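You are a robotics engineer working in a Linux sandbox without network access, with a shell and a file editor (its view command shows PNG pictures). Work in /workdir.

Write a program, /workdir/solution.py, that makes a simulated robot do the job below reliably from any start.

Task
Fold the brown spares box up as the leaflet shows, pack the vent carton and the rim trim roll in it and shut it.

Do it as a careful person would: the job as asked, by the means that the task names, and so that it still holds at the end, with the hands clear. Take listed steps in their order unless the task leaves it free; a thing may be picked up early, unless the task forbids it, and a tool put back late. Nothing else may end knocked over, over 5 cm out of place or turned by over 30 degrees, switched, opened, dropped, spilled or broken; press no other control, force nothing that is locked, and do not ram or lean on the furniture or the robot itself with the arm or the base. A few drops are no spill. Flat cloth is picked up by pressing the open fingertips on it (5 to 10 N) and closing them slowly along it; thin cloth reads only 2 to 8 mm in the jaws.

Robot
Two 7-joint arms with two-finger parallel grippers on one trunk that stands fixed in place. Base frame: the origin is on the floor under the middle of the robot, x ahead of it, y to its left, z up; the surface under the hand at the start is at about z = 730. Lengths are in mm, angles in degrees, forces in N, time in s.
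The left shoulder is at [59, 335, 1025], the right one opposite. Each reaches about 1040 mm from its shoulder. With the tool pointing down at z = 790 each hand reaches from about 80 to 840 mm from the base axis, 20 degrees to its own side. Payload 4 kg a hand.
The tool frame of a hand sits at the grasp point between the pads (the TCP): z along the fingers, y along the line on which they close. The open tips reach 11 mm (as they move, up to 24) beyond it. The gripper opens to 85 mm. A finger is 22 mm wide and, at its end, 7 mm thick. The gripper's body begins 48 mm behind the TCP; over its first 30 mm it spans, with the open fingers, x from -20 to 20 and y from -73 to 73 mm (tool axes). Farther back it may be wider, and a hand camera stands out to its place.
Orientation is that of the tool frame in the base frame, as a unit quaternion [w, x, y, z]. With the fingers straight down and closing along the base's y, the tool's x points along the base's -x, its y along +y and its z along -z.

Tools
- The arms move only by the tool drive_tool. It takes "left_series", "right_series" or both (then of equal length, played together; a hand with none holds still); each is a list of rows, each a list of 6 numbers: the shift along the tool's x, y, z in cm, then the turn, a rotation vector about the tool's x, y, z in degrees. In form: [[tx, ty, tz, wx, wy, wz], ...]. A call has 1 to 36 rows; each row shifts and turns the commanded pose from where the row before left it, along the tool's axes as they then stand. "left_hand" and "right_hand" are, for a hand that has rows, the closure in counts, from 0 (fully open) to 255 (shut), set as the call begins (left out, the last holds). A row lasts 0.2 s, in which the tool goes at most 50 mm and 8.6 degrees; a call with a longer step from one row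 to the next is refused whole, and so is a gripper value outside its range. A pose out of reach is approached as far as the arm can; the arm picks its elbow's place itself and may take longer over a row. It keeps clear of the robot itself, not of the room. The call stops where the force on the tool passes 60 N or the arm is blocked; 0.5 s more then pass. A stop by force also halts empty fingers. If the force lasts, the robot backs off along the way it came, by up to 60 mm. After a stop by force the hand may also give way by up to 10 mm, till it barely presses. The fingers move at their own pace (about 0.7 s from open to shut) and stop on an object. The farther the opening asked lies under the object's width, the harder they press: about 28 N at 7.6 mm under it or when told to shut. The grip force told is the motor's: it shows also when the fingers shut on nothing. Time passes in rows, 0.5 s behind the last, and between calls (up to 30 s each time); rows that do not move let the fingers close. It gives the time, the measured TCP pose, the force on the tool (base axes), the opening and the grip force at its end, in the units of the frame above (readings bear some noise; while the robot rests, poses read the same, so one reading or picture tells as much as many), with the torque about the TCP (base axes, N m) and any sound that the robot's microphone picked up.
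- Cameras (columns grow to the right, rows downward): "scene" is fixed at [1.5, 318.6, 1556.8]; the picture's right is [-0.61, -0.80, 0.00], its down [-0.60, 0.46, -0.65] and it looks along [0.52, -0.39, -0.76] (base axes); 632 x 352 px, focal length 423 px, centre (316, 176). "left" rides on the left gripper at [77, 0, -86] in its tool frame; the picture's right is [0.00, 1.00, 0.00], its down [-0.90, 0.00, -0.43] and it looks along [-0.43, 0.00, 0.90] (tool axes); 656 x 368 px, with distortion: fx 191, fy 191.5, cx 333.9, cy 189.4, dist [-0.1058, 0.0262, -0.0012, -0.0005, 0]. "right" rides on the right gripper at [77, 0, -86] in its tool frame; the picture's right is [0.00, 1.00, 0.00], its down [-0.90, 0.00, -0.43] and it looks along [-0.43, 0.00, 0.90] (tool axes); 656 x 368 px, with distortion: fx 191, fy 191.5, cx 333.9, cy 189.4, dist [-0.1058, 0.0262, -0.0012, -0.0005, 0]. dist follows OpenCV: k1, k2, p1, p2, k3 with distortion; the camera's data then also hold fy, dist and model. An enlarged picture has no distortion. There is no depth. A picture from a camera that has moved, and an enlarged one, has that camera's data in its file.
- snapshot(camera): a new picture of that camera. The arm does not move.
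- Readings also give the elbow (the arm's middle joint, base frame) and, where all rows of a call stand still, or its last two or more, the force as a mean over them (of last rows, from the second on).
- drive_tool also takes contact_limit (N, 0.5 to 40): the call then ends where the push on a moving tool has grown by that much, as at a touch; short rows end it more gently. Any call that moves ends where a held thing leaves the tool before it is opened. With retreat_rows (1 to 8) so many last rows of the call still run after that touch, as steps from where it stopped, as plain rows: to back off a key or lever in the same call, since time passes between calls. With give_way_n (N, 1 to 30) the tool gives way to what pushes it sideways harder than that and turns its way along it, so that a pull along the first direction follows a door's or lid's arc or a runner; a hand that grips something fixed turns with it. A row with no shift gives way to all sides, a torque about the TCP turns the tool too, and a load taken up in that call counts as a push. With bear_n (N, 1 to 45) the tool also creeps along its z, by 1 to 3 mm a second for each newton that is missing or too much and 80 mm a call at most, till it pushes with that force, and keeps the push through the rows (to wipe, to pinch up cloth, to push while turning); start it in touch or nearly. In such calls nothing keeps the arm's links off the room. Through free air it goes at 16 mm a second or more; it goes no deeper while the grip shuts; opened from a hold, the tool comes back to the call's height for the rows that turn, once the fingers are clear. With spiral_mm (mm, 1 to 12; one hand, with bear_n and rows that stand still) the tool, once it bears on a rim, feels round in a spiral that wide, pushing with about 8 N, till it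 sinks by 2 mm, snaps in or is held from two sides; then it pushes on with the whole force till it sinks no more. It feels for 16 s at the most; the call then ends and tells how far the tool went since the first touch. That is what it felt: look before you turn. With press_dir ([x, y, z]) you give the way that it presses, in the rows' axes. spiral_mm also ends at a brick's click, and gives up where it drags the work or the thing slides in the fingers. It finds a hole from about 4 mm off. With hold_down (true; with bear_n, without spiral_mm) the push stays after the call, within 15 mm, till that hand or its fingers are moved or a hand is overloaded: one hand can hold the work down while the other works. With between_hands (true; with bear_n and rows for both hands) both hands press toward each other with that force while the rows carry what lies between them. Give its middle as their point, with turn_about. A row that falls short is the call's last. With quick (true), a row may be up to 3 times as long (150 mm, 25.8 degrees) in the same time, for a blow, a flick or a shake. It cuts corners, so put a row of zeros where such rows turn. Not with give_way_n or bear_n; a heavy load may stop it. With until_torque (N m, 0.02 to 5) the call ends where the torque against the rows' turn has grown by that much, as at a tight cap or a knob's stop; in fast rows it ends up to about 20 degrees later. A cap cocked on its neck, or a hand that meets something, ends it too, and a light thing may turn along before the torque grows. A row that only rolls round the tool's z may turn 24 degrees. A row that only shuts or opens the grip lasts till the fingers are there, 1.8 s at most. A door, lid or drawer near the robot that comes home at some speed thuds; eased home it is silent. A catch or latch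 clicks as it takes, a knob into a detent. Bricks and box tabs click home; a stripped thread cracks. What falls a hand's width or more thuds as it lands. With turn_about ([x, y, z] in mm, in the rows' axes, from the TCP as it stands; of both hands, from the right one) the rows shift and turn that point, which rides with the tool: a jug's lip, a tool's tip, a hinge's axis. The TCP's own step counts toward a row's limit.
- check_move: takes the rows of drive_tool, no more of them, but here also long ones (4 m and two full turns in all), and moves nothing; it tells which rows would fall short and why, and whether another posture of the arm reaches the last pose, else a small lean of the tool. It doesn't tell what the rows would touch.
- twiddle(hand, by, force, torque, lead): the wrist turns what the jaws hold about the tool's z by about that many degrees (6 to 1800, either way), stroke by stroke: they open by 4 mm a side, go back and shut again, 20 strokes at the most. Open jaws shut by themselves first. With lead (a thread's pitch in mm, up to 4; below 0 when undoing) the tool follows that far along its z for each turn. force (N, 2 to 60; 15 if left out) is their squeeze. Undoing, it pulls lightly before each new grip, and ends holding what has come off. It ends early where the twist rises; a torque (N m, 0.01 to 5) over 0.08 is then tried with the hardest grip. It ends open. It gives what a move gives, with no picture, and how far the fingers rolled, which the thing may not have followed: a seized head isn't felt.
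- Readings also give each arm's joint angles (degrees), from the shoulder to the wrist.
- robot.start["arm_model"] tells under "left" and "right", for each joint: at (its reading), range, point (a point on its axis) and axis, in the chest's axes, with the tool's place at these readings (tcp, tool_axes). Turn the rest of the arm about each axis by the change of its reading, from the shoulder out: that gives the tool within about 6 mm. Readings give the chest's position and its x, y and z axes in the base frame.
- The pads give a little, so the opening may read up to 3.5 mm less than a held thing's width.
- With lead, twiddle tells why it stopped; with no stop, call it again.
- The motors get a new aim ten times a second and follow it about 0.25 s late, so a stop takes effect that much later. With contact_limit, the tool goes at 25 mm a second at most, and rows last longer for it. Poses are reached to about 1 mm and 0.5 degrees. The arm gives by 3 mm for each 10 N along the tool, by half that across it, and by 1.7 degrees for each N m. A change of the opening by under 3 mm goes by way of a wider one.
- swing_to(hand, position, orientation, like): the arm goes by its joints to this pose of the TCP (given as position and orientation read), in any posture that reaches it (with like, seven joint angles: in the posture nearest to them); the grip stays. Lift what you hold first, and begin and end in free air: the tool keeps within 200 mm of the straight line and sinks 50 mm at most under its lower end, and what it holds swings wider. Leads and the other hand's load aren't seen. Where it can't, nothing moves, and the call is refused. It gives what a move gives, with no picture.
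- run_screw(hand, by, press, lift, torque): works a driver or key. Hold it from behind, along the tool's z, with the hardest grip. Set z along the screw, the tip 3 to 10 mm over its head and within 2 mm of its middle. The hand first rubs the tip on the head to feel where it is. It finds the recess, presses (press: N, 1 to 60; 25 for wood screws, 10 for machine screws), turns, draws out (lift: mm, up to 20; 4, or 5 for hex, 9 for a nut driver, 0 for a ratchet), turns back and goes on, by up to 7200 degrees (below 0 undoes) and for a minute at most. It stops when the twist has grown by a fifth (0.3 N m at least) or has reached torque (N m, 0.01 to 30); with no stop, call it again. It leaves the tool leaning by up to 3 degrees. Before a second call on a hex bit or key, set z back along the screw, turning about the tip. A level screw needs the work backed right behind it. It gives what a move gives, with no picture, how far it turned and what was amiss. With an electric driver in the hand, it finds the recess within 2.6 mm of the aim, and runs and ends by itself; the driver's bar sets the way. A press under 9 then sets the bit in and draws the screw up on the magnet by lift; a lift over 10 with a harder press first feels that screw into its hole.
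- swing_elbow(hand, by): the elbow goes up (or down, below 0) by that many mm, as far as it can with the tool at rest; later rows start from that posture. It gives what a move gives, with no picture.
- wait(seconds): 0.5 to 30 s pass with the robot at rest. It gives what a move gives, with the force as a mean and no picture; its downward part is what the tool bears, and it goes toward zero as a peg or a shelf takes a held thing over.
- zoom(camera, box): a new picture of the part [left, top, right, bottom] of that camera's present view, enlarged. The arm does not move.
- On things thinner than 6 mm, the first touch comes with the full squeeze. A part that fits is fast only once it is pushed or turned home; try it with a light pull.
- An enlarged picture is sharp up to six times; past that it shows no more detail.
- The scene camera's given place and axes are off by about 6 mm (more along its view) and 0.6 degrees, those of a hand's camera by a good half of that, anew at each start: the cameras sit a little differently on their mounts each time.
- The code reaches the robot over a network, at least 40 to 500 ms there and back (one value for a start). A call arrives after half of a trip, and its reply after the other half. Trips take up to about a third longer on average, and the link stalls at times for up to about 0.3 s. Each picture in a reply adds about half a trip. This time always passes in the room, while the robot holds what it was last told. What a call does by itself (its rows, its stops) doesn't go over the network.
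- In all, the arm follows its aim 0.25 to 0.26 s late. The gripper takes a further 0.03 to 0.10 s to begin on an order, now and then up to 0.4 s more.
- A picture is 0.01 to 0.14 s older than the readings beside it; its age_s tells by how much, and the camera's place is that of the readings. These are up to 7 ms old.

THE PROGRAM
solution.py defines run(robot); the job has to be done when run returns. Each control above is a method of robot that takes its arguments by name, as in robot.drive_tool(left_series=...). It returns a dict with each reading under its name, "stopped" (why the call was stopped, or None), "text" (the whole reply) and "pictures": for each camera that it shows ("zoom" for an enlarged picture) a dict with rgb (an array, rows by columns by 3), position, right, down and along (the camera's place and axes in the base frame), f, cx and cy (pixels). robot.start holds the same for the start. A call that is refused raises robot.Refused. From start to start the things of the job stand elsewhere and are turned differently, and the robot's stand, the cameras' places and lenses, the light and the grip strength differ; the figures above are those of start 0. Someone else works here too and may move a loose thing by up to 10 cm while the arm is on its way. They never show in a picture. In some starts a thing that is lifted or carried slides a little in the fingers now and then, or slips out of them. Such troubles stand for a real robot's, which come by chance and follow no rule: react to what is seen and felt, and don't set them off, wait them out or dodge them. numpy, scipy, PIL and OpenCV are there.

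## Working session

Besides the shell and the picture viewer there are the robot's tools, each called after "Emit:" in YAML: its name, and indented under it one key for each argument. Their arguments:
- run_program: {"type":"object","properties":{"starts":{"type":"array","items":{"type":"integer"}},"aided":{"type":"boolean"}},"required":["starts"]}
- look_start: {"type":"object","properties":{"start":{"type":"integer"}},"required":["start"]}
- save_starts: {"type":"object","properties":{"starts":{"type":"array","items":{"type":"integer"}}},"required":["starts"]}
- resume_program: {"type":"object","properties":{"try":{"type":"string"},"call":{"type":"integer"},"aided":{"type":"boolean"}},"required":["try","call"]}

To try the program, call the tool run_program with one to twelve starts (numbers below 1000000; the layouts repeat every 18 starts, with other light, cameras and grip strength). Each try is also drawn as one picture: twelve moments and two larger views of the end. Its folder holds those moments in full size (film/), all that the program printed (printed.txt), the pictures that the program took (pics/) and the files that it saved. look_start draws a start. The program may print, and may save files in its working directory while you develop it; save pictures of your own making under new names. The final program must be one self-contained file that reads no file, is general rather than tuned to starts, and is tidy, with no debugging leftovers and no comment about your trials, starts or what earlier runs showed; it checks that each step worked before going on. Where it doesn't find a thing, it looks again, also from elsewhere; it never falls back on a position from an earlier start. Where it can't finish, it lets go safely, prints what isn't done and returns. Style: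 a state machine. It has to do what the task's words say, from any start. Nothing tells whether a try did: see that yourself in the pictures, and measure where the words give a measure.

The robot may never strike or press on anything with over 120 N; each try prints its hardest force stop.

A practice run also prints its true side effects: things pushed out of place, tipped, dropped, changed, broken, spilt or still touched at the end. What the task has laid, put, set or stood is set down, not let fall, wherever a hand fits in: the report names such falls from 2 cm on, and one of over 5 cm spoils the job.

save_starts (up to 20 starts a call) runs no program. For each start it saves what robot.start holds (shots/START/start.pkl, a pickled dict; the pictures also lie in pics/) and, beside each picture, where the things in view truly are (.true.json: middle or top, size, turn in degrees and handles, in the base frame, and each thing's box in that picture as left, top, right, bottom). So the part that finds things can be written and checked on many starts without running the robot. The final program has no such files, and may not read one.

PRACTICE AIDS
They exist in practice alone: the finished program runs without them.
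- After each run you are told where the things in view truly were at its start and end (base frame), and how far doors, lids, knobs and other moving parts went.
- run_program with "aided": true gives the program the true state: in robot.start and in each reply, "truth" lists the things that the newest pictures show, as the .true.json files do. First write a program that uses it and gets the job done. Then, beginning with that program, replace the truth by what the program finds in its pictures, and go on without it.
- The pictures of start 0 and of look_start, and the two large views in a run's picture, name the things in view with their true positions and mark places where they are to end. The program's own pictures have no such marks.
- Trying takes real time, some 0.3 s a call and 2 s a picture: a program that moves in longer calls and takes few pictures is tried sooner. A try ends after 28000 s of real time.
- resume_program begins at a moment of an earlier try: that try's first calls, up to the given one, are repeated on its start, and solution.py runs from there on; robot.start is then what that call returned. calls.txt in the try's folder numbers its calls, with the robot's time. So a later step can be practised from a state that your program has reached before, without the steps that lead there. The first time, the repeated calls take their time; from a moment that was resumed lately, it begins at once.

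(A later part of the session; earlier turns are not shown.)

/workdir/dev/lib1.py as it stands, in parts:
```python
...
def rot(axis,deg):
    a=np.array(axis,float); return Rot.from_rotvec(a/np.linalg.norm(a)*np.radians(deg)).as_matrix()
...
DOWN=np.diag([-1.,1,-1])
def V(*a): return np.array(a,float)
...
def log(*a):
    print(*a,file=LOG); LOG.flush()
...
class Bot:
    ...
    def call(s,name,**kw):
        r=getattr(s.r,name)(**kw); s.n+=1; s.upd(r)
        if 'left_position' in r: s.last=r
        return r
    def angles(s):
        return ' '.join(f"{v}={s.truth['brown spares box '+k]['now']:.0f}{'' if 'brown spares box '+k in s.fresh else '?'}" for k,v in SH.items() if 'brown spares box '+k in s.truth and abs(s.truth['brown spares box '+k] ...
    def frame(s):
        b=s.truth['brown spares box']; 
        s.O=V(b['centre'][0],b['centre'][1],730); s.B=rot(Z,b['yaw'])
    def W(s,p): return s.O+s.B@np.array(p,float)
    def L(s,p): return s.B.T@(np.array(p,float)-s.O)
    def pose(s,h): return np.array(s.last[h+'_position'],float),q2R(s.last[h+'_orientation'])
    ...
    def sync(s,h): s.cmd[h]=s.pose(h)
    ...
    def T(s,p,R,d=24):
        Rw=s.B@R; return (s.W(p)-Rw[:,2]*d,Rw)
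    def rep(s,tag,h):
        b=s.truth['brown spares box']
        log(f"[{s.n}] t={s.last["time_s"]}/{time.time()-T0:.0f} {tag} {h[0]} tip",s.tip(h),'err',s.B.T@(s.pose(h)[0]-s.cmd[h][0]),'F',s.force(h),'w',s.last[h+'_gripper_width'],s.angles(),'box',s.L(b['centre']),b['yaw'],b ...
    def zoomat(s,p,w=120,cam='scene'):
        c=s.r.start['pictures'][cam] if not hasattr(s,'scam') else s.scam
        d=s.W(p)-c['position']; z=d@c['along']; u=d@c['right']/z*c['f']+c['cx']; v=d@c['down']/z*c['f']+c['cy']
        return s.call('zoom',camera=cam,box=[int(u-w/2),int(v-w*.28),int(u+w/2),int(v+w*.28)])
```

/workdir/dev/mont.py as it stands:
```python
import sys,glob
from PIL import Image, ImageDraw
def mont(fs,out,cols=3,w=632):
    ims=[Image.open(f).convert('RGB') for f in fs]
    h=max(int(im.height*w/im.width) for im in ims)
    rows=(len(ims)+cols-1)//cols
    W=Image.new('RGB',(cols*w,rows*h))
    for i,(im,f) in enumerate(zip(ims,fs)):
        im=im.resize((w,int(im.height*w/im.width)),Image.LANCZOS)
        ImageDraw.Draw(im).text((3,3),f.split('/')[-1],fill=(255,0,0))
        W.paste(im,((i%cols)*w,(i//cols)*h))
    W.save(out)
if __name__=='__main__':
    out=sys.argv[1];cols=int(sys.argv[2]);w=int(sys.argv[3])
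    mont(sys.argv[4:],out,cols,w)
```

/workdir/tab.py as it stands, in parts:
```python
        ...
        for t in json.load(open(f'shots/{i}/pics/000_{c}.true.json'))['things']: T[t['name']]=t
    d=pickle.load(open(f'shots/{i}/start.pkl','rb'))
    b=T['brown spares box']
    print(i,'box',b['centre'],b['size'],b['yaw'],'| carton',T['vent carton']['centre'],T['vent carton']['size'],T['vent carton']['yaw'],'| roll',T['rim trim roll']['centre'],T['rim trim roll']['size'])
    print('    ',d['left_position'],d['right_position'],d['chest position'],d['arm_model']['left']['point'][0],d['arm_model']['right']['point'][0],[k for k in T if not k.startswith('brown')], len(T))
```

Emit:
run_program:
  starts: [0]
  aided: true

```text
start 0: the program ran to its end; ended at 20 s after 15 calls; force stops 0; side effects: spares box is still touched; picture: runs/008_start0/film.png
truly, at the start (base frame, mm): brown spares box middle [526.0, -147.0, 731.0], turned -162.0 degrees; vent carton middle [483.0, 134.0, 744.0], turned -38.0 degrees; brown spares box inside top [527.0, -148.0, 733.0], turned -162.0 degrees; rim trim roll middle [363.0, 76.0, 740.0], turned 39.0 degrees; brown spares box back wall middle [558.0, -246.0, 731.0], turned to -0.0 degrees (shut 90.0, open 0.0); brown spares box right back ear middle [445.0, -282.0, 731.0], turned to 0.0 degrees (shut 90.0, open 0.0); brown spares box right side middle [413.0, -183.0, 731.0], turned to 0.0 degrees (shut 90.0, open 0.0); brown spares box lid middle [589.0, -340.0, 731.0], turned to 0.0 degrees (shut 90.0, open 0.0); brown spares box right lid wing middle [486.0, -376.0, 731.0], turned to 0.0 degrees (shut 90.0, open 0.0); brown spares box front wall middle [494.0, -47.0, 731.0], turned to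 -0.0 degrees (shut 90.0, open 0.0); brown spares box left back ear middle [671.0, -209.0, 731.0], turned to 0.0 degrees (shut 90.0, open 0.0); brown spares box left side middle [640.0, -110.0, 731.0], turned to 0.0 degrees (shut 90.0, open 0.0); brown spares box right front ear middle [380.0, -82.0, 731.0], turned to -0.0 degrees (shut 90.0, open 0.0); brown spares box wall top middle [486.0, -23.0, 731.0], turned to -0.0 degrees (shut 90.0, open 0.0); brown spares box left lid wing middle [694.0, -309.0, 731.0], turned to 0.0 degrees (shut 90.0, open 0.0); brown spares box inner wall middle [479.0, 1.0, 731.0], turned to 0.0 degrees (shut 90.0, open 0.0)
truly, at the end (base frame, mm): brown spares box middle [529.0, -149.0, 731.0], turned -162.0 degrees; vent carton middle [483.0, 134.0, 744.0], turned -38.0 degrees; brown spares box inside top [529.0, -150.0, 733.0], turned -162.0 degrees; rim trim roll middle [363.0, 76.0, 740.0], turned 39.0 degrees; brown spares box right side middle [415.0, -185.0, 732.0], turned to 0.0 degrees (shut 90.0, open 0.0); brown spares box right back ear middle [447.0, -284.0, 732.0], turned to 0.0 degrees (shut 90.0, open 0.0); brown spares box front wall middle [497.0, -49.0, 731.0], turned to 0.0 degrees (shut 90.0, open 0.0); brown spares box left front ear middle [609.0, -11.0, 732.0], turned to 0.0 degrees (shut 90.0, open 0.0); brown spares box wall top middle [489.0, -25.0, 732.0], turned to -0.0 degrees (shut 90.0, open 0.0); brown spares box left side middle [642.0, -112.0, 731.0], turned to 0.1 degrees (shut 90.0, open 0.0); brown spares box back wall middle [560.0, -248.0, 731.0], turned to 0.0 degrees (shut 90.0, open 0.0); brown spares box inner wall middle [481.0, -1.0, 732.0], turned to -0.0 degrees (shut 90.0, open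 0.0); brown spares box right lid wing middle [487.0, -378.0, 732.0], turned to -0.0 degrees (shut 90.0, open 0.0); brown spares box right front ear middle [383.0, -83.0, 732.0], turned to 0.0 degrees (shut 90.0, open 0.0); brown spares box left back ear middle [673.0, -211.0, 732.0], turned to 0.0 degrees (shut 90.0, open 0.0); brown spares box lid middle [590.0, -342.0, 732.0], turned to -0.0 degrees (shut 90.0, open 0.0)
truly, parts that move: brown spares box back wall turns from 90 (shut) to 0 (open) degrees: -0 at the start, -0 to -0 on the way, 0 at the end; brown spares box right back ear turns from 90 (shut) to 0 (open) degrees: 0 at the start, 0 to 0 on the way, 0 at the end; brown spares box right side turns from 90 (shut) to 0 (open) degrees: 0 at the start, 0 to 0 on the way, 0 at the end; brown spares box lid turns from 90 (shut) to 0 (open) degrees: 0 at the start, 0 to 0 on the way, -0 at the end; brown spares box right lid wing turns from 90 (shut) to 0 (open) degrees: 0 at the start, 0 to 0 on the way, -0 at the end; brown spares box front wall turns from 90 (shut) to 0 (open) degrees: -0 at the start, -0 to -0 on the way, 0 at the end; brown spares box left back ear turns from 90 (shut) to 0 (open) degrees: 0 at the start, 0 to 0 on the way, 0 at the end; brown spares box left side turns from 90 (shut) to 0 (open) degrees: 0 at the start, 0 to 0.1 on the way, 0.1 at the end
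```

```bash
cd /workdir; d=$(ls -d runs/* | tail -1); cat $d/log.txt | cut -c1-200; python3 dev/mont.py m1.png 3 632 $d/pics/0[1-9]*.png
```

```text
[2] t=4.6/6 bear l tip [-51.1 -50.1   2.6] err [0. 0. 0.] F [  5.6 -10.3  31.4] w 0.0  box [-1.6  1.6  1. ] -162.0 0
[3] t=5.5/8 z2 r tip [58.9 99.6  2.8] err [-1.1 -0.4  0.8] F [ 0.7 -0.   0.6] w 0.0  box [-1.6  1.6  1. ] -162.0 0
[4] t=6.3/10 z0 r tip [58.8 99.8  2.8] err [-1.3 -0.3  2.8] F [-0.7  0.5  3.4] w 0.0  box [-1.6  1.6  1. ] -162.0 0
[5] t=7.2/12 z-2 r tip [58.7 99.8  2.6] err [-1.3 -0.3  4.6] F [1.  0.6 8.3] w 0.0  box [-1.6  1.6  1. ] -162.0 0
[6] t=8.2/13 x58 r tip [58.6 99.8  2.8] err [ 0.5 -0.2  2.8] F [2.1 0.3 4.5] w 0.0  box [-1.6  1.6  1. ] -162.0 0
[7] t=9.3/16 x55 r tip [55.9 99.9  2.6] err [ 0.8 -0.2  2.6] F [2.9 0.1 5.1] w 0.0  box [-1.6  1.6  1. ] -162.0 0
[8] t=10.5/18 x50 r tip [ 51.3 100.4   2.9] err [1.2 0.4 2.9] F [2.6 1.6 5.6] w 0.0  box [-1.6  1.6  1. ] -162.0 0
[9] t=11.8/20 x45 r tip [ 46.4 100.7   2.8] err [1.3 0.6 2.8] F [2.  1.2 5. ] w 0.0  box [-1.6  1.6  1. ] -162.0 0
[[ 0.   1.  -0.1]
 [ 1.  -0.   0. ]
 [-0.  -0.1 -1. ]]
[10] t=15.1/27 open r tip [90.6 50.1 15.9] err [-12.5  19.9  22. ] F [ 0.3  0.1 -0.7] w 84.9  box [0.3 1.  1. ] -162.0 0
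[11] t=17.1/31 down r tip [91.9 49.   9.5] err [-11.1  18.7  22.6] F [-0.4  0.2 -0.3] w 84.9  box [0.3 1.  1. ] -162.0 0
[13] t=18.4/35 edge r tip [90.2 51.7  8.1] err [0. 0. 0.] F [-0.2  0.5 -0.2] w 84.9  box [-0.6  1.3  1. ] -162.0 0
[14] t=19.2/36 th8 r tip [90.1 51.5  8.2] err [0. 0. 0.] F [ 1.1 -0.6  0.3] w 84.9  box [-0.6  1.3  1. ] -162.0 0
```

View /workdir/m1.png

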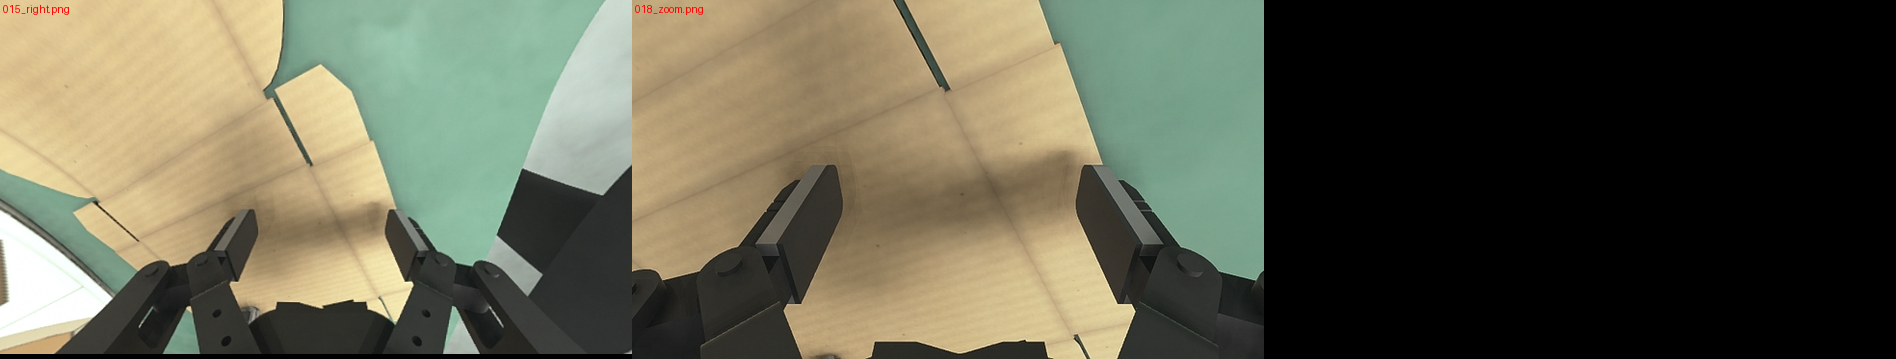

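```bash
cd /workdir; python3 - <<'E'
s=open('dev/lib1.py').read()
s=s.replace("        if 'left_position' in r: s.last=r\n","""        if 'left_position' in r:
            s.last=r
            for l in r['text'].split('\\n'):
                if not l.startswith(('time_s','left_','right_','chest','stopped in row')) and 'joints allow' not in l: log('   TEXT',l[:300])
            for k in r:
                if k.startswith(('left_','right_')) and k.split('_',1)[1] not in('position','orientation','force','ft_torque','gripper_width','grasp_force','joint angles','elbow','mean force','still pressing with'): log('   KEY',k,r[k])
""")
open('dev/lib1.py','w').write(s)
E
cat dev/lib1.py > solution.py; cat >> solution.py <<'E'
def run(robot):
    b=Bot(robot); b.frame()
    R0=np.diag([1.,-1,-1])
    RL=rot(X,15)@R0
    R=rot(Y,4)@rot(Z,-90)@R0
    def TP(p,R): # p: inner bottom corner of the outer finger
        s=np.sign(R[0,1]); return (b.W(np.array(p,float)-R[:,2]*11-R[:,1]*s*42.6),b.B@R)
    r=b.run({'right':[TP([146,50,100],R),TP([146,50,6],R)],'left':[b.T([-60,-60,150],RL),b.T([-60,-60,10],RL)]},{'left':255,'right':0})
    r=b.run({'left':[b.cmd['left']]*5},bear_n=35,hold_down=True,press_dir=list(map(float,RL.T@-Z))); b.rep('bear','left')
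    def ang(): return b.truth['brown spares box right side']['now']
    b.frame(); b.rep('open','right')
    r=b.run({'right':[TP([146,50,-3],R)]},step=1,contact_limit=3); b.rep('down','right')
    pd=list(map(float,R.T@-X)); F=8
    r=b.run({'right':[b.cmd['right']]*3},bear_n=F,press_dir=pd); b.rep('edge','right')
    last=0
    for th in [8,16,24,32,40]:
        t=np.radians(th);t0=np.radians(last);last=th
        p,Rw=b.cmd['right']
        r=b.run({'right':[(p+b.B@V(45*(np.cos(t)-np.cos(t0)),0,45*(np.sin(t)-np.sin(t0))),Rw)]},step=4,bear_n=F if th<20 else 4,press_dir=pd); b.rep('th%d'%th,'right')
        if ang()<th/2: break
        if th==16: b.call('zoom',camera='right',box=[164,130,492,314])
    b.call('zoom',camera='right',box=[164,130,492,314])
    r=b.run({'right':[TP([160,50,12],R)]},step=10); b.rep('rel','right')
    for x,z in [(120,12),(110,20),(100,25),(95,30),(85,30),(75,30),(65,22)]:
        if ang()<4: break
        r=b.run({'right':[TP([145,50,1.5 if ang()<20 else 10],R),TP([x,50,z],R)]},step=6); b.rep('x%d'%x,'right')
        r=b.run({'right':[TP([145,50,z],R)]},step=15); b.rep('   rel','right')
    b.zoomat([100,0,0],160)
    b.call('wait',seconds=8); b.rep('   wait','right')
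E
```

```text
(no output)
```

Emit:
run_program:
  starts: [0]
  aided: true

```text
start 0: the program ran to its end; ended at 22 s after 10 calls; force stops 0; side effects: spares box is still touched; picture: runs/009_start0/film.png
truly, at the start (base frame, mm): brown spares box middle [526.0, -147.0, 731.0], turned -162.0 degrees; vent carton middle [483.0, 134.0, 744.0], turned -38.0 degrees; brown spares box inside top [527.0, -148.0, 733.0], turned -162.0 degrees; rim trim roll middle [363.0, 76.0, 740.0], turned 39.0 degrees; brown spares box back wall middle [558.0, -246.0, 731.0], turned to -0.0 degrees (shut 90.0, open 0.0); brown spares box right back ear middle [445.0, -282.0, 731.0], turned to 0.0 degrees (shut 90.0, open 0.0); brown spares box right side middle [413.0, -183.0, 731.0], turned to 0.0 degrees (shut 90.0, open 0.0); brown spares box lid middle [589.0, -340.0, 731.0], turned to 0.0 degrees (shut 90.0, open 0.0); brown spares box right lid wing middle [486.0, -376.0, 731.0], turned to 0.0 degrees (shut 90.0, open 0.0); brown spares box front wall middle [494.0, -47.0, 731.0], turned to -0.0 degrees (shut 90.0, open 0.0); brown spares box left back ear middle [671.0, -209.0, 731.0], turned to 0.0 degrees (shut 90.0, open 0.0); brown spares box left side middle [640.0, -110.0, 731.0], turned to 0.0 degrees (shut 90.0, open 0.0); brown spares box right front ear middle [380.0, -82.0, 731.0], turned to -0.0 degrees (shut 90.0, open 0.0); brown spares box wall top middle [486.0, -23.0, 731.0], turned to -0.0 degrees (shut 90.0, open 0.0); brown spares box left lid wing middle [694.0, -309.0, 731.0], turned to 0.0 degrees (shut 90.0, open 0.0); brown spares box inner wall middle [479.0, 1.0, 731.0], turned to 0.0 degrees (shut 90.0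, open 0.0)
truly, at the end (base frame, mm): brown spares box middle [531.0, -150.0, 731.0], turned -162.0 degrees; vent carton middle [483.0, 134.0, 744.0], turned -38.0 degrees; brown spares box inside top [531.0, -152.0, 733.0], turned -162.0 degrees; rim trim roll middle [363.0, 76.0, 740.0], turned 39.0 degrees; brown spares box right side middle [418.0, -187.0, 732.0], turned to 0.5 degrees (shut 90.0, open 0.0); brown spares box right back ear middle [450.0, -286.0, 732.0], turned to 0.0 degrees (shut 90.0, open 0.0); brown spares box front wall middle [498.0, -51.0, 731.0], turned to 0.1 degrees (shut 90.0, open 0.0); brown spares box left front ear middle [611.0, -11.0, 732.0], turned to 0.1 degrees (shut 90.0, open 0.0); brown spares box wall top middle [490.0, -26.0, 732.0], turned to -0.0 degrees (shut 90.0, open 0.0); brown spares box left side middle [644.0, -113.0, 731.0], turned to 0.1 degrees (shut 90.0, open 0.0); brown spares box inner wall middle [482.0, -2.0, 732.0], turned to -0.0 degrees (shut 90.0, open 0.0); brown spares box back wall middle [563.0, -249.0, 732.0], turned to 0.0 degrees (shut 90.0, open 0.0); brown spares box right front ear middle [384.0, -86.0, 732.0], turned to 0.0 degrees (shut 90.0, open 0.0); brown spares box right lid wing middle [491.0, -380.0, 732.0], turned to 0.0 degrees (shut 90.0, open 0.0); brown spares box left back ear middle [676.0, -211.0, 732.0], turned to 0.0 degrees (shut 90.0, open 0.0); brown spares box lid middle [594.0, -343.0, 732.0], turned to -0.0 degrees (shut 90.0, open 0.0)
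truly, parts that move: brown spares box back wall turns from 90 (shut) to 0 (open) degrees: -0 at the start, -0 to -0 on the way, 0 at the end; brown spares box right back ear turns from 90 (shut) to 0 (open) degrees: 0 at the start, 0 to 0 on the way, 0 at the end; brown spares box right side turns from 90 (shut) to 0 (open) degrees: 0 at the start, 0 to 5.3 on the way, 0.5 at the end; brown spares box lid turns from 90 (shut) to 0 (open) degrees: 0 at the start, 0 to 0 on the way, -0 at the end; brown spares box right lid wing turns from 90 (shut) to 0 (open) degrees: 0 at the start, 0 to 0 on the way, 0 at the end; brown spares box front wall turns from 90 (shut) to 0 (open) degrees: -0 at the start, -0 to 0.1 on the way, 0.1 at the end; brown spares box left back ear turns from 90 (shut) to 0 (open) degrees: 0 at the start, 0 to 0 on the way, 0 at the end; brown spares box left side turns from 90 (shut) to 0 (open) degrees: 0 at the start, 0 to 0.1 on the way, 0.1 at the end
```

```bash
cd /workdir; d=$(ls -d runs/* | tail -1); cat $d/log.txt | cut -c1-200; python3 dev/mont.py m1.png 3 632 $d/pics/0[1-9]*.png
```

```text
[2] t=4.8/5 bear l tip [-60.7 -59.8   2.6] err [0. 0. 0.] F [  5.1 -10.8  32.5] w 0.0  box [-1.6  1.6  1. ] -162.0 0
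[2] t=4.8/5 open r tip [104.9  46.4  -6.7] err [ 0.7 -2.  -2.7] F [-0.1  1.   0.1] w 85.3  box [0. 0. 1.] -162.0 0
   STOP stopped in row 10 (right hand): the force on the tool changed by as much as was asked; the commanded pose now lies on the row's line, as far along as the tool got
[3] t=7.6/10 down r tip [103.5  49.7  -9.7] err [0. 0. 0.] F [-0.2 -0.  -0.6] w 85.3  box [0. 0. 1.] -162.0 0
[4] t=8.9/13 edge r tip [ 96.5  50.2 -10.4] err [0. 0. 0.] F [5.  2.1 1.2] w 85.3  box [-0.6  1.3  1. ] -162.0 0
[5] t=9.9/15 th8 r tip [95.2 51.  -5.3] err [0. 0. 0.] F [ 5.6  1.9 -1.8] w 85.3 RS=5 box [-1.3  2.5  1. ] -162.0 0
[6] t=11.0/17 th16 r tip [83.1 49.7  2.3] err [0. 0. 0.] F [-0.9 -0.2 -0.7] w 85.3 RS=1 box [-2.2  2.8  1. ] -162.0 0
[8] t=13.4/22 rel r tip [115.4  48.7   1. ] err [-1.2 -1.3 -1. ] F [ 0.1  0.2 -0.5] w 85.3  box [-2.2  2.8  1. ] -162.0 0
[10] t=22.3/36    wait r tip [115.3  48.6   1. ] err [-1.3 -1.4 -1. ] F [ 0.5  0.2 -0.1] w 85.3  box [-2.2  2.8  1. ] -162.0 0
```

View /workdir/m1.png

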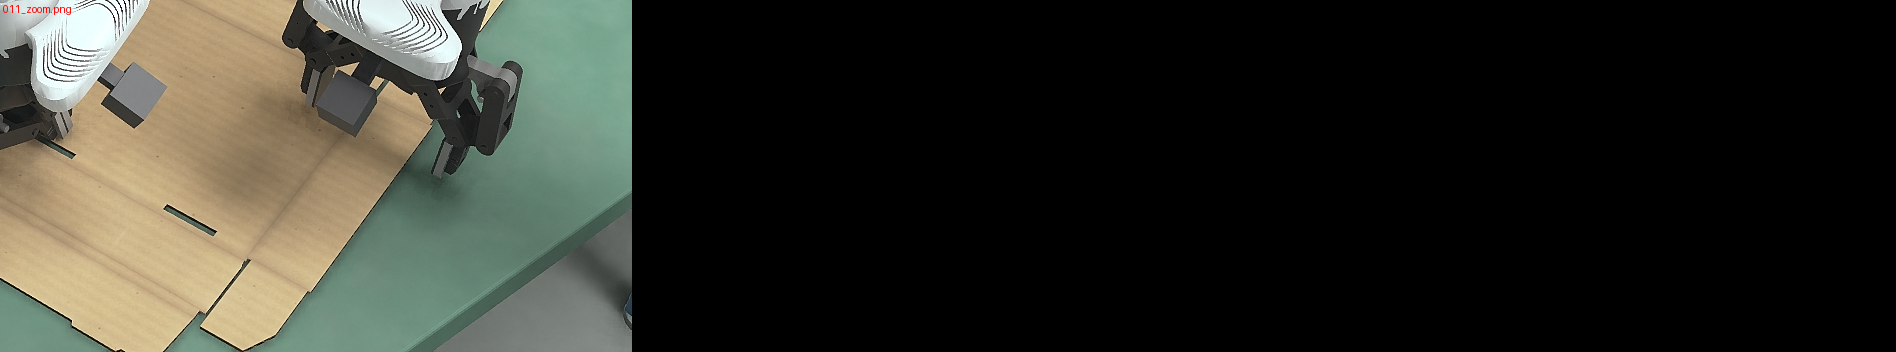

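```bash
cd /workdir; cat dev/lib1.py > solution.py; cat >> solution.py <<'E'
def run(robot):
    b=Bot(robot); b.frame()
    R0=np.diag([1.,-1,-1])
    RL=rot(X,15)@R0
    R=rot(Z,-90)@R0
    r=b.run({'right':[b.T([154,30,100],R),b.T([154,30,5],R)],'left':[b.T([-60,-60,150],RL),b.T([-60,-60,10],RL)]},{'left':255,'right':255})
    r=b.run({'left':[b.cmd['left']]*5},bear_n=45,hold_down=True,press_dir=list(map(float,RL.T@-Z))); b.rep('bear','left')
    def ang(): return b.truth['brown spares box right side']['now']
    for F,RR,hw in [(16,R,7),(16,R0,11)]:
        b.frame()
        r=b.run({'right':[b.T([147+hw,30,20],RR),b.T([145+hw,30,3],RR)]})
        r=b.run({'right':[b.T([145+hw,30,-3],RR)]},step=1,contact_limit=3); b.rep('down','right')
        pd=list(map(float,RR.T@-X))
        r=b.run({'right':[b.cmd['right']]*3},bear_n=F,press_dir=pd); b.rep('edge','right')
        last=0
        for th in [8,16,24,32]:
            t=np.radians(th);t0=np.radians(last);last=th
            p,Rw=b.cmd['right']
            r=b.run({'right':[(p+b.B@V(45*(np.cos(t)-np.cos(t0)),0,45*(np.sin(t)-np.sin(t0))),Rw)]},step=4,bear_n=F,press_dir=pd); b.rep('th%d'%th,'right')
            if ang()<th/2: break
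            if th==16: b.call('zoom',camera='right',box=[246,165,410,257])
        p,Rw=b.cmd['right']
        r=b.run({'right':[(p+b.B@V(25,0,0),Rw)]},step=10); b.rep('rel','right'); b.sync('right')
        if ang()>4: break
    R=rot(Y,15)@RR
    for x,z in [(130,12),(115,20),(105,25),(97,30),(90,30),(80,30),(70,25),(62,18)]:
        if ang()<4: break
        r=b.run({'right':[b.T([148+hw,30,3.5 if ang()<20 else 10],R),b.T([136+hw,30,3.5 if ang()<20 else 10],R),b.T([x+hw,30,z],R)]},step=6); b.rep('x%d'%x,'right')
        r=b.run({'right':[b.T([148+hw,30,z],R)]},step=15); b.rep('   rel','right')
    b.zoomat([100,0,0],160)
    b.call('wait',seconds=8); b.rep('   wait','right')
E
```

```text
(no output)
```

Emit:
run_program:
  starts: [0]
  aided: true

```text
start 0: the program ran to its end; ended at 63 s after 29 calls; force stops 0; side effects: spares box is still touched; picture: runs/010_start0/film.png
truly, at the start (base frame, mm): brown spares box middle [526.0, -147.0, 731.0], turned -162.0 degrees; vent carton middle [483.0, 134.0, 744.0], turned -38.0 degrees; brown spares box inside top [527.0, -148.0, 733.0], turned -162.0 degrees; rim trim roll middle [363.0, 76.0, 740.0], turned 39.0 degrees; brown spares box back wall middle [558.0, -246.0, 731.0], turned to -0.0 degrees (shut 90.0, open 0.0); brown spares box right back ear middle [445.0, -282.0, 731.0], turned to 0.0 degrees (shut 90.0, open 0.0); brown spares box right side middle [413.0, -183.0, 731.0], turned to 0.0 degrees (shut 90.0, open 0.0); brown spares box lid middle [589.0, -340.0, 731.0], turned to 0.0 degrees (shut 90.0, open 0.0); brown spares box right lid wing middle [486.0, -376.0, 731.0], turned to 0.0 degrees (shut 90.0, open 0.0); brown spares box front wall middle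 [494.0, -47.0, 731.0], turned to -0.0 degrees (shut 90.0, open 0.0); brown spares box left back ear middle [671.0, -209.0, 731.0], turned to 0.0 degrees (shut 90.0, open 0.0); brown spares box left side middle [640.0, -110.0, 731.0], turned to 0.0 degrees (shut 90.0, open 0.0); brown spares box right front ear middle [380.0, -82.0, 731.0], turned to -0.0 degrees (shut 90.0, open 0.0); brown spares box wall top middle [486.0, -23.0, 731.0], turned to -0.0 degrees (shut 90.0, open 0.0); brown spares box left lid wing middle [694.0, -309.0, 731.0], turned to 0.0 degrees (shut 90.0, open 0.0); brown spares box inner wall middle [479.0, 1.0, 731.0], turned to 0.0 degrees (shut 90.0, open 0.0)
truly, at the end (base frame, mm): brown spares box middle [540.0, -152.0, 731.0], turned -160.0 degrees; vent carton middle [483.0, 134.0, 744.0], turned -38.0 degrees; brown spares box inside top [540.0, -154.0, 733.0], turned -160.0 degrees; rim trim roll middle [363.0, 76.0, 740.0], turned 39.0 degrees; brown spares box right side middle [441.0, -188.0, 753.0], turned to 68.2 degrees (shut 90.0, open 0.0); brown spares box front wall middle [505.0, -54.0, 732.0], turned to 0.1 degrees (shut 90.0, open 0.0); brown spares box left front ear middle [616.0, -12.0, 732.0], turned to 0.1 degrees (shut 90.0, open 0.0); brown spares box wall top middle [496.0, -30.0, 732.0], turned to -0.0 degrees (shut 90.0, open 0.0); brown spares box left side middle [652.0, -112.0, 731.0], turned to 0.1 degrees (shut 90.0, open 0.0); brown spares box inner wall middle [487.0, -6.0, 732.0], turned to -0.0 degrees (shut 90.0, open 0.0); brown spares box right back ear middle [476.0, -285.0, 752.0], turned to -1.3 degrees (shut 90.0, open 0.0); brown spares box right front ear middle [404.0, -87.0, 752.0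], turned to -1.2 degrees (shut 90.0, open 0.0); brown spares box left back ear middle [687.0, -210.0, 732.0], turned to 0.1 degrees (shut 90.0, open 0.0); brown spares box back wall middle [575.0, -250.0, 732.0], turned to 0.0 degrees (shut 90.0, open 0.0); brown spares box right lid wing middle [507.0, -383.0, 732.0], turned to 0.0 degrees (shut 90.0, open 0.0); brown spares box lid middle [608.0, -344.0, 732.0], turned to -0.0 degrees (shut 90.0, open 0.0)
truly, parts that move: brown spares box back wall turns from 90 (shut) to 0 (open) degrees: -0 at the start, -0 to 0.1 on the way, 0 at the end; brown spares box right back ear turns from 90 (shut) to 0 (open) degrees: 0 at the start, -1.3 to 0 on the way, -1.3 at the end; brown spares box right side turns from 90 (shut) to 0 (open) degrees: 0 at the start, 0 to 135.2 on the way, 68.2 at the end; brown spares box lid turns from 90 (shut) to 0 (open) degrees: 0 at the start, -0.1 to 0 on the way, -0 at the end; brown spares box right lid wing turns from 90 (shut) to 0 (open) degrees: 0 at the start, 0 to 0 on the way, 0 at the end; brown spares box front wall turns from 90 (shut) to 0 (open) degrees: -0 at the start, -0 to 0.1 on the way, 0.1 at the end; brown spares box left back ear turns from 90 (shut) to 0 (open) degrees: 0 at the start, 0 to 0.1 on the way, 0.1 at the end; brown spares box left side turns from 90 (shut) to 0 (open) degrees: 0 at the start, 0 to 0.1 on the way, 0.1 at the end
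```

```bash
cd /workdir; d=$(ls -d runs/* | tail -1); cat $d/log.txt | cut -c1-200; python3 dev/mont.py m1.png 3 632 $d/pics/0[1-9]*.png
```

```text
[2] t=5.0/6 bear l tip [-60.9 -59.5   2.6] err [0. 0. 0.] F [  6.5 -11.6  35.8] w 0.0  box [-1.6  1.6  1. ] -162.0 0
   STOP stopped in row 4 (right hand): the force on the tool changed by as much as was asked; the commanded pose now lies on the row's line, as far along as the tool got
[4] t=7.5/12 down r tip [151.3  28.2  -0.1] err [0. 0. 0.] F [-0.1  1.2  1.5] w 0.0  box [0.3 1.  1. ] -162.0 0
[5] t=8.8/14 edge r tip [144.8  29.7   0.2] err [0. 0. 0.] F [10.6  1.   7.5] w 0.0  box [-1.6  1.6  1. ] -162.0 0
[6] t=9.8/17 th8 r tip [142.1  31.4   3.7] err [0. 0. 0.] F [10.1  2.7 -0.5] w 0.0 RS=5 box [-4.1  3.4  1. ] -162.0 0
[7] t=10.9/19 th16 r tip [140.2  32.    9. ] err [0. 0. 0.] F [13.4  4.3 -0.4] w 0.0 RS=12 box [-5.1  3.8  1. ] -162.0 0
[9] t=12.2/22 th24 r tip [137.8  32.   14.7] err [0. 0. 0.] F [15.1  5.7  1. ] w 0.0 RS=19 box [-5.1  3.8  1. ] -162.0 0
[10] t=13.2/25 th32 r tip [133.7  32.3  22. ] err [0. 0. 0.] F [13.5  3.9  1.7] w 0.0 RS=30 box [-6.   4.1  1. ] -162.0 0
[11] t=15.2/28 rel r tip [147.5  28.9  22.5] err [-10.5  -3.1   0.5] F [-1.   0.3  0.1] w 0.0 RS=9 box [-6.   4.1  1. ] -162.0 0
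[12] t=17.7/32 x130 r tip [139.   30.4  10.2] err [ 1.8  0.5 -1.8] F [ 3.4 -0.1 -0.4] w 0.0 RS=15 box [-6.   4.1  1. ] -162.0 0
[13] t=18.9/35    rel r tip [153.2  29.5  10.9] err [-1.8 -0.4 -1.1] F [ 0.  -0.2 -0.2] w 0.0 RS=11 box [-6.   4.1  1. ] -162.0 0
[14] t=21.3/39 x115 r tip [133.6  33.1  19.7] err [11.   2.9 -0.2] F [18.1  3.6  7.4] w 0.0 RS=35 box [-7.6  5.6  1. ] -161.0 0
[15] t=22.6/41    rel r tip [154.2  30.   19.8] err [-0.8 -0.  -0.2] F [-0.7  1.3  0.3] w 0.0 RS=13 box [-7.6  5.6  1. ] -161.0 0
[16] t=25.6/46 x105 r tip [120.2  32.   29.6] err [7.9 1.9 4.7] F [17.2  2.6 18.6] w 0.0 RS=56 box [-9.5  6.3  1. ] -160.0 0
[17] t=26.9/49    rel r tip [153.1  28.6  24. ] err [-2.  -1.4 -1. ] F [ 1.1 -0.1 -0.7] w 0.0 RS=25 box [-9.5  6.3  1. ] -160.0 0
[18] t=30.1/54 x97 r tip [103.5  29.5  36.9] err [-0.4 -0.5  6.9] F [ 7.5  1.5 17.1] w 0.0 RS=78 box [-9.5  6.3  1. ] -160.0 0
[19] t=31.6/56    rel r tip [151.8  29.3  30.6] err [-3.2 -0.7  0.6] F [0.3 0.1 0.7] w 0.0 RS=37 box [-9.5  6.3  1. ] -160.0 0
[20] t=35.2/62 x90 r tip [97.5 29.7 28.4] err [ 0.2 -0.3 -1.6] F [ 2.5 -1.1 -2.2] w 0.0 RS=90 box [-9.2  7.2  1. ] -160.0 0
[21] t=36.7/64    rel r tip [152.6  29.2  31.1] err [-2.4 -0.7  1.1] F [0.2 0.  0. ] w 0.0 RS=43 box [-9.2  7.2  1. ] -160.0 0
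[22] t=40.5/71 x80 r tip [87.8 30.6 29. ] err [ 0.5  0.6 -1. ] F [ 4.5 -1.  -1.5] w 0.0 RS=104 box [-9.2  7.2  1. ] -160.0 0
[23] t=42.2/74    rel r tip [153.1  29.4  30.3] err [-1.9 -0.6  0.3] F [0.9 0.2 0.1] w 0.0 RS=51 box [-9.2  7.2  1. ] -160.0 0
[24] t=46.4/81 x70 r tip [77.7 30.1 23.9] err [ 0.5  0.1 -1.1] F [ 4.8 -0.4 -0.2] w 0.0 RS=122 box [-10.2   7.5   1. ] -160.0 0
[25] t=48.3/84    rel r tip [154.1  30.1  25. ] err [-0.9  0.1  0. ] F [ 1.  -0.4 -0.7] w 0.0 RS=60 box [-10.2   7.5   1. ] -160.0 0
[26] t=52.5/91 x62 r tip [74.6 30.  16.2] err [ 5.2  0.  -1.7] F [11.8 -0.   2.7] w 0.0 RBE=-1 RFE=-1 RS=135 box [-10.2   7.5   1. ] -160.0 0
[27] t=54.4/95    rel r tip [153.5  30.5  19.7] err [-1.5  0.5  1.7] F [0.1 0.2 0.6] w 0.0 RBE=-1 RFE=-1 RS=68 box [-10.2   7.5   1. ] -160.0 0
[29] t=63.3/109    wait r tip [153.4  30.3  19.5] err [-1.6  0.4  1.5] F [ 0.  -0.5 -0.7] w 0.0 RBE=-1 RFE=-1 RS=68 box [-10.2   7.5   1. ] -160.0 0
```

View /workdir/m1.png

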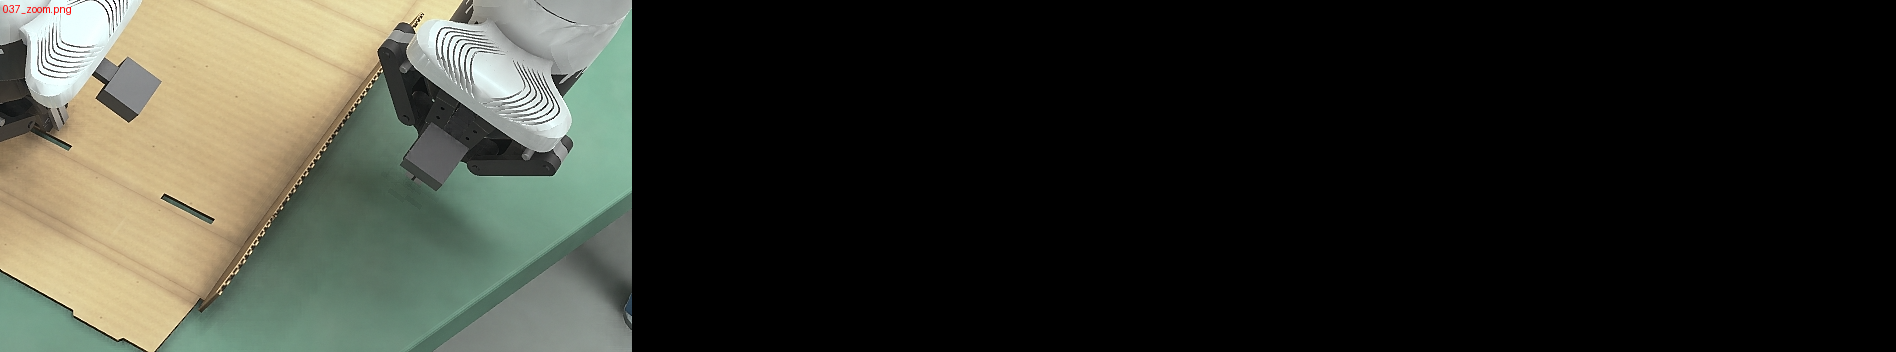

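```bash
cd /workdir; cat >> dev/lib1.py <<'E'
def proj(c,P):
    d=np.asarray(P,float)-c['position']; z=d@c['along']; x=d@c['right']/z; y=d@c['down']/z
    if 'dist' in c:
        k1,k2,p1,p2,k3=c['dist']; r2=x*x+y*y; g=1+k1*r2+k2*r2*r2+k3*r2**3
        x,y=x*g+2*p1*x*y+p2*(r2+2*x*x),y*g+p1*(r2+2*y*y)+2*p2*x*y
    return np.stack([x*c['f']+c['cx'],y*c.get('fy',c['f'])+c['cy']],-1)
E
cat dev/lib1.py > solution.py; cat >> solution.py <<'E'
import cv2
def run(robot):
    b=Bot(robot); b.frame()
    RR=rot(X,65)@DOWN
    b.run({'right':[(V(500,-260,900),RR)],'left':[(V(423,130,870),DOWN)]},{'left':255,'right':0})
    c=b.call('snapshot',camera='right')['pictures']['right']
    k=0
    for yaw,grip in [(0,255),(90,255),(90,128),(90,0)]:
        b.run({'left':[(V(423,130,870),rot(Z,yaw)@DOWN)]*4},{'left':grip})
        log(b.last['left_joint angles'],b.last['left_gripper_width'],b.last['right_joint angles'])
        p,R=b.pose('left')
        a=R[:,0] if yaw==0 else R[:,1]
        for zc,half in [(-90,140),(-10,50)] if grip==255 else [(-30,85)]:
            uv=proj(c,[p+R[:,2]*(zc+s1*half)+a*s2*half for s1 in(-1,1) for s2 in(-1,1)])
            z=b.call('zoom',camera='right',box=[int(uv[:,0].min()),int(uv[:,1].min()),int(uv[:,0].max()),int(uv[:,1].max())])['pictures']['zoom']
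            N=620; g=np.linspace(-half,half,N); U,W=np.meshgrid(g,g+zc)
            uv=proj(z,p+U[...,None]*a+W[...,None]*R[:,2]).astype('f4')-.5
            im=cv2.remap(z['rgb'],uv[...,0],uv[...,1],cv2.INTER_CUBIC)
            im=(255*(im/255.)**0.6).astype('u1')
            st=20 if half>60 else 10
            for v in range(-300,300,st):
                i=int((v+half)/2/half*(N-1)); j=int((v-zc+half)/2/half*(N-1))
                cv2.line(im,(i,N-8),(i,N),(255,0,0)); cv2.putText(im,str(v),(i-10,N-12),0,0.35,(255,255,0))
                cv2.line(im,(0,j),(8,j),(255,0,0)); cv2.putText(im,str(v),(10,j+4),0,0.35,(255,255,0))
                for v2 in range(-300,300,st): cv2.circle(im,(i,int((v2-zc+half)/2/half*(N-1))),1,(255,0,0),-1)
            Image.fromarray(im).save(f'g{k}.png'); k+=1
E
```

```text
(no output)
```

Emit:
run_program:
  starts: [0]
  aided: true

```text
start 0: the program ran to its end; ended at 14 s after 12 calls; force stops 0; side effects: none; picture: runs/011_start0/film.png
truly, at the start (base frame, mm): brown spares box middle [526.0, -147.0, 731.0], turned -162.0 degrees; vent carton middle [483.0, 134.0, 744.0], turned -38.0 degrees; brown spares box inside top [527.0, -148.0, 733.0], turned -162.0 degrees; rim trim roll middle [363.0, 76.0, 740.0], turned 39.0 degrees; brown spares box back wall middle [558.0, -246.0, 731.0], turned to -0.0 degrees (shut 90.0, open 0.0); brown spares box right back ear middle [445.0, -282.0, 731.0], turned to 0.0 degrees (shut 90.0, open 0.0); brown spares box right side middle [413.0, -183.0, 731.0], turned to 0.0 degrees (shut 90.0, open 0.0); brown spares box lid middle [589.0, -340.0, 731.0], turned to 0.0 degrees (shut 90.0, open 0.0); brown spares box right lid wing middle [486.0, -376.0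, 731.0], turned to 0.0 degrees (shut 90.0, open 0.0); brown spares box front wall middle [494.0, -47.0, 731.0], turned to -0.0 degrees (shut 90.0, open 0.0); brown spares box left back ear middle [671.0, -209.0, 731.0], turned to 0.0 degrees (shut 90.0, open 0.0); brown spares box left side middle [640.0, -110.0, 731.0], turned to 0.0 degrees (shut 90.0, open 0.0); brown spares box right front ear middle [380.0, -82.0, 731.0], turned to -0.0 degrees (shut 90.0, open 0.0); brown spares box wall top middle [486.0, -23.0, 731.0], turned to -0.0 degrees (shut 90.0, open 0.0); brown spares box left lid wing middle [694.0, -309.0, 731.0], turned to 0.0 degrees (shut 90.0, open 0.0); brown spares box inner wall middle [479.0, 1.0, 731.0], turned to 0.0 degrees (shut 90.0, open 0.0)
truly, at the end (base frame, mm): brown spares box middle [526.0, -147.0, 731.0], turned -162.0 degrees; vent carton middle [483.0, 134.0, 744.0], turned -38.0 degrees; brown spares box inside top [527.0, -148.0, 733.0], turned -162.0 degrees; rim trim roll middle [363.0, 76.0, 740.0], turned 39.0 degrees; brown spares box right back ear middle [445.0, -282.0, 731.0], turned to 0.0 degrees (shut 90.0, open 0.0); brown spares box back wall middle [558.0, -246.0, 731.0], turned to -0.0 degrees (shut 90.0, open 0.0); brown spares box inner wall middle [479.0, 1.0, 731.0], turned to 0.0 degrees (shut 90.0, open 0.0); brown spares box right side middle [413.0, -183.0, 731.0], turned to 0.0 degrees (shut 90.0, open 0.0); brown spares box right lid wing middle [486.0, -376.0, 731.0], turned to 0.0 degrees (shut 90.0, open 0.0); brown spares box lid middle [589.0, -340.0, 731.0], turned to 0.0 degrees (shut 90.0, open 0.0); brown spares box wall top middle [486.0, -23.0, 731.0], turned to -0.0 degrees (shut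 90.0, open 0.0); brown spares box front wall middle [494.0, -47.0, 731.0], turned to -0.0 degrees (shut 90.0, open 0.0); brown spares box left back ear middle [671.0, -209.0, 731.0], turned to 0.0 degrees (shut 90.0, open 0.0); brown spares box right front ear middle [380.0, -82.0, 731.0], turned to -0.0 degrees (shut 90.0, open 0.0); brown spares box left lid wing middle [694.0, -309.0, 731.0], turned to 0.0 degrees (shut 90.0, open 0.0); brown spares box left side middle [640.0, -110.0, 731.0], turned to 0.0 degrees (shut 90.0, open 0.0)
truly, parts that move: brown spares box back wall turns from 90 (shut) to 0 (open) degrees: -0 at the start, -0 to -0 on the way, -0 at the end; brown spares box right back ear turns from 90 (shut) to 0 (open) degrees: 0 at the start, 0 to 0 on the way, 0 at the end; brown spares box right side turns from 90 (shut) to 0 (open) degrees: 0 at the start, 0 to 0 on the way, 0 at the end; brown spares box lid turns from 90 (shut) to 0 (open) degrees: 0 at the start, 0 to 0 on the way, 0 at the end; brown spares box right lid wing turns from 90 (shut) to 0 (open) degrees: 0 at the start, 0 to 0 on the way, 0 at the end; brown spares box front wall turns from 90 (shut) to 0 (open) degrees: -0 at the start, -0 to -0 on the way, -0 at the end; brown spares box left back ear turns from 90 (shut) to 0 (open) degrees: 0 at the start, 0 to 0 on the way, 0 at the end; brown spares box left side turns from 90 (shut) to 0 (open) degrees: 0 at the start, 0 to 0 on the way, 0 at the end
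```

```bash
cd /workdir; d=$(ls -d runs/* | tail -1); cat $d/log.txt | cut -c1-200; python3 dev/mont.py m1.png 3 620 $d/g?.png
```

```text
[1.4, 33.4, -40.0, 106.1, 27.2, 50.6, 125.4] 0.0 [-63.6, 86.6, -84.6, 96.8, 23.3, 57.8, 170.6]
[16.9, 28.3, -16.4, 106.9, 10.5, 46.3, 51.4] 0.0 [-63.6, 86.6, -84.6, 96.8, 23.3, 57.8, 170.6]
[16.9, 28.3, -16.4, 106.9, 10.5, 46.3, 51.4] 42.1 [-63.6, 86.6, -84.6, 96.8, 23.3, 57.8, 170.6]
[16.9, 28.3, -16.4, 106.9, 10.5, 46.3, 51.4] 84.9 [-63.6, 86.6, -84.6, 96.8, 23.3, 57.8, 170.6]
```

View /workdir/m1.png

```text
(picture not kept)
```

```bash
cd /workdir
cat > dev/top.py <<'E'
import pickle,numpy as np,cv2,json
from PIL import Image
def proj(c,P):
    d=np.asarray(P,float)-c['position']; z=d@c['along']; x=d@c['right']/z; y=d@c['down']/z
    ok=(z>0)&(x*x+y*y<5)
    if 'dist' in c:
        k1,k2,p1,p2,k3=c['dist']; r2=x*x+y*y; g=1+k1*r2+k2*r2*r2+k3*r2**3
        x,y=x*g+2*p1*x*y+p2*(r2+2*x*x),y*g+p1*(r2+2*y*y)+2*p2*x*y
    uv=np.stack([x*c['f']+c['cx'],y*c.get('fy',c['f'])+c['cy']],-1); uv[~ok]=-10
    return uv
S=2.6
ys,xs=np.meshgrid(np.arange(520,-700,-S),np.arange(900,100,-S))
P=np.stack([xs,ys,np.full(xs.shape,730.)],-1)
tiles=[]
for i in range(18):
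    d=pickle.load(open(f'shots/{i}/start.pkl','rb'))
    out=np.zeros(xs.shape+(3,),'u1')
    for cam in ['scene','left','right']:
        c=d['pictures'][cam]; uv=proj(c,P).astype('f4')
        im=cv2.remap(c['rgb'],uv[...,0],uv[...,1],cv2.INTER_LINEAR)
        ok=(uv[...,0]>0)&(uv[...,0]<c['rgb'].shape[1]-1)&(uv[...,1]>0)&(uv[...,1]<(c['rgb'].shape[0]-1 if cam=='scene' else 215))
        if cam=='left': ok&=ys>(d['left_position'][1]+d['right_position'][1])/2
        if cam=='right': ok&=ys<=(d['left_position'][1]+d['right_position'][1])/2
        out[ok]=im[ok]
    for x in range(200,900,100):
        j=int((900-x)/S); cv2.line(out,(0,j),(out.shape[1],j),(255,255,0) if x==400 else (120,120,60)); cv2.putText(out,str(x),(0,j),0,.35,(255,255,0))
    j=int(520/S); cv2.line(out,(j,0),(j,400),(255,255,0)); cv2.putText(out,str(i),(30,20),0,.7,(255,0,0),2)
    tiles.append(out)
tiles+= [tiles[0]*0]*2
Image.fromarray(np.vstack([np.hstack(tiles[r*4:r*4+4]) for r in range(5)])).save('m1.png')
E
python3 dev/top.py
```

```text
(no output)
```

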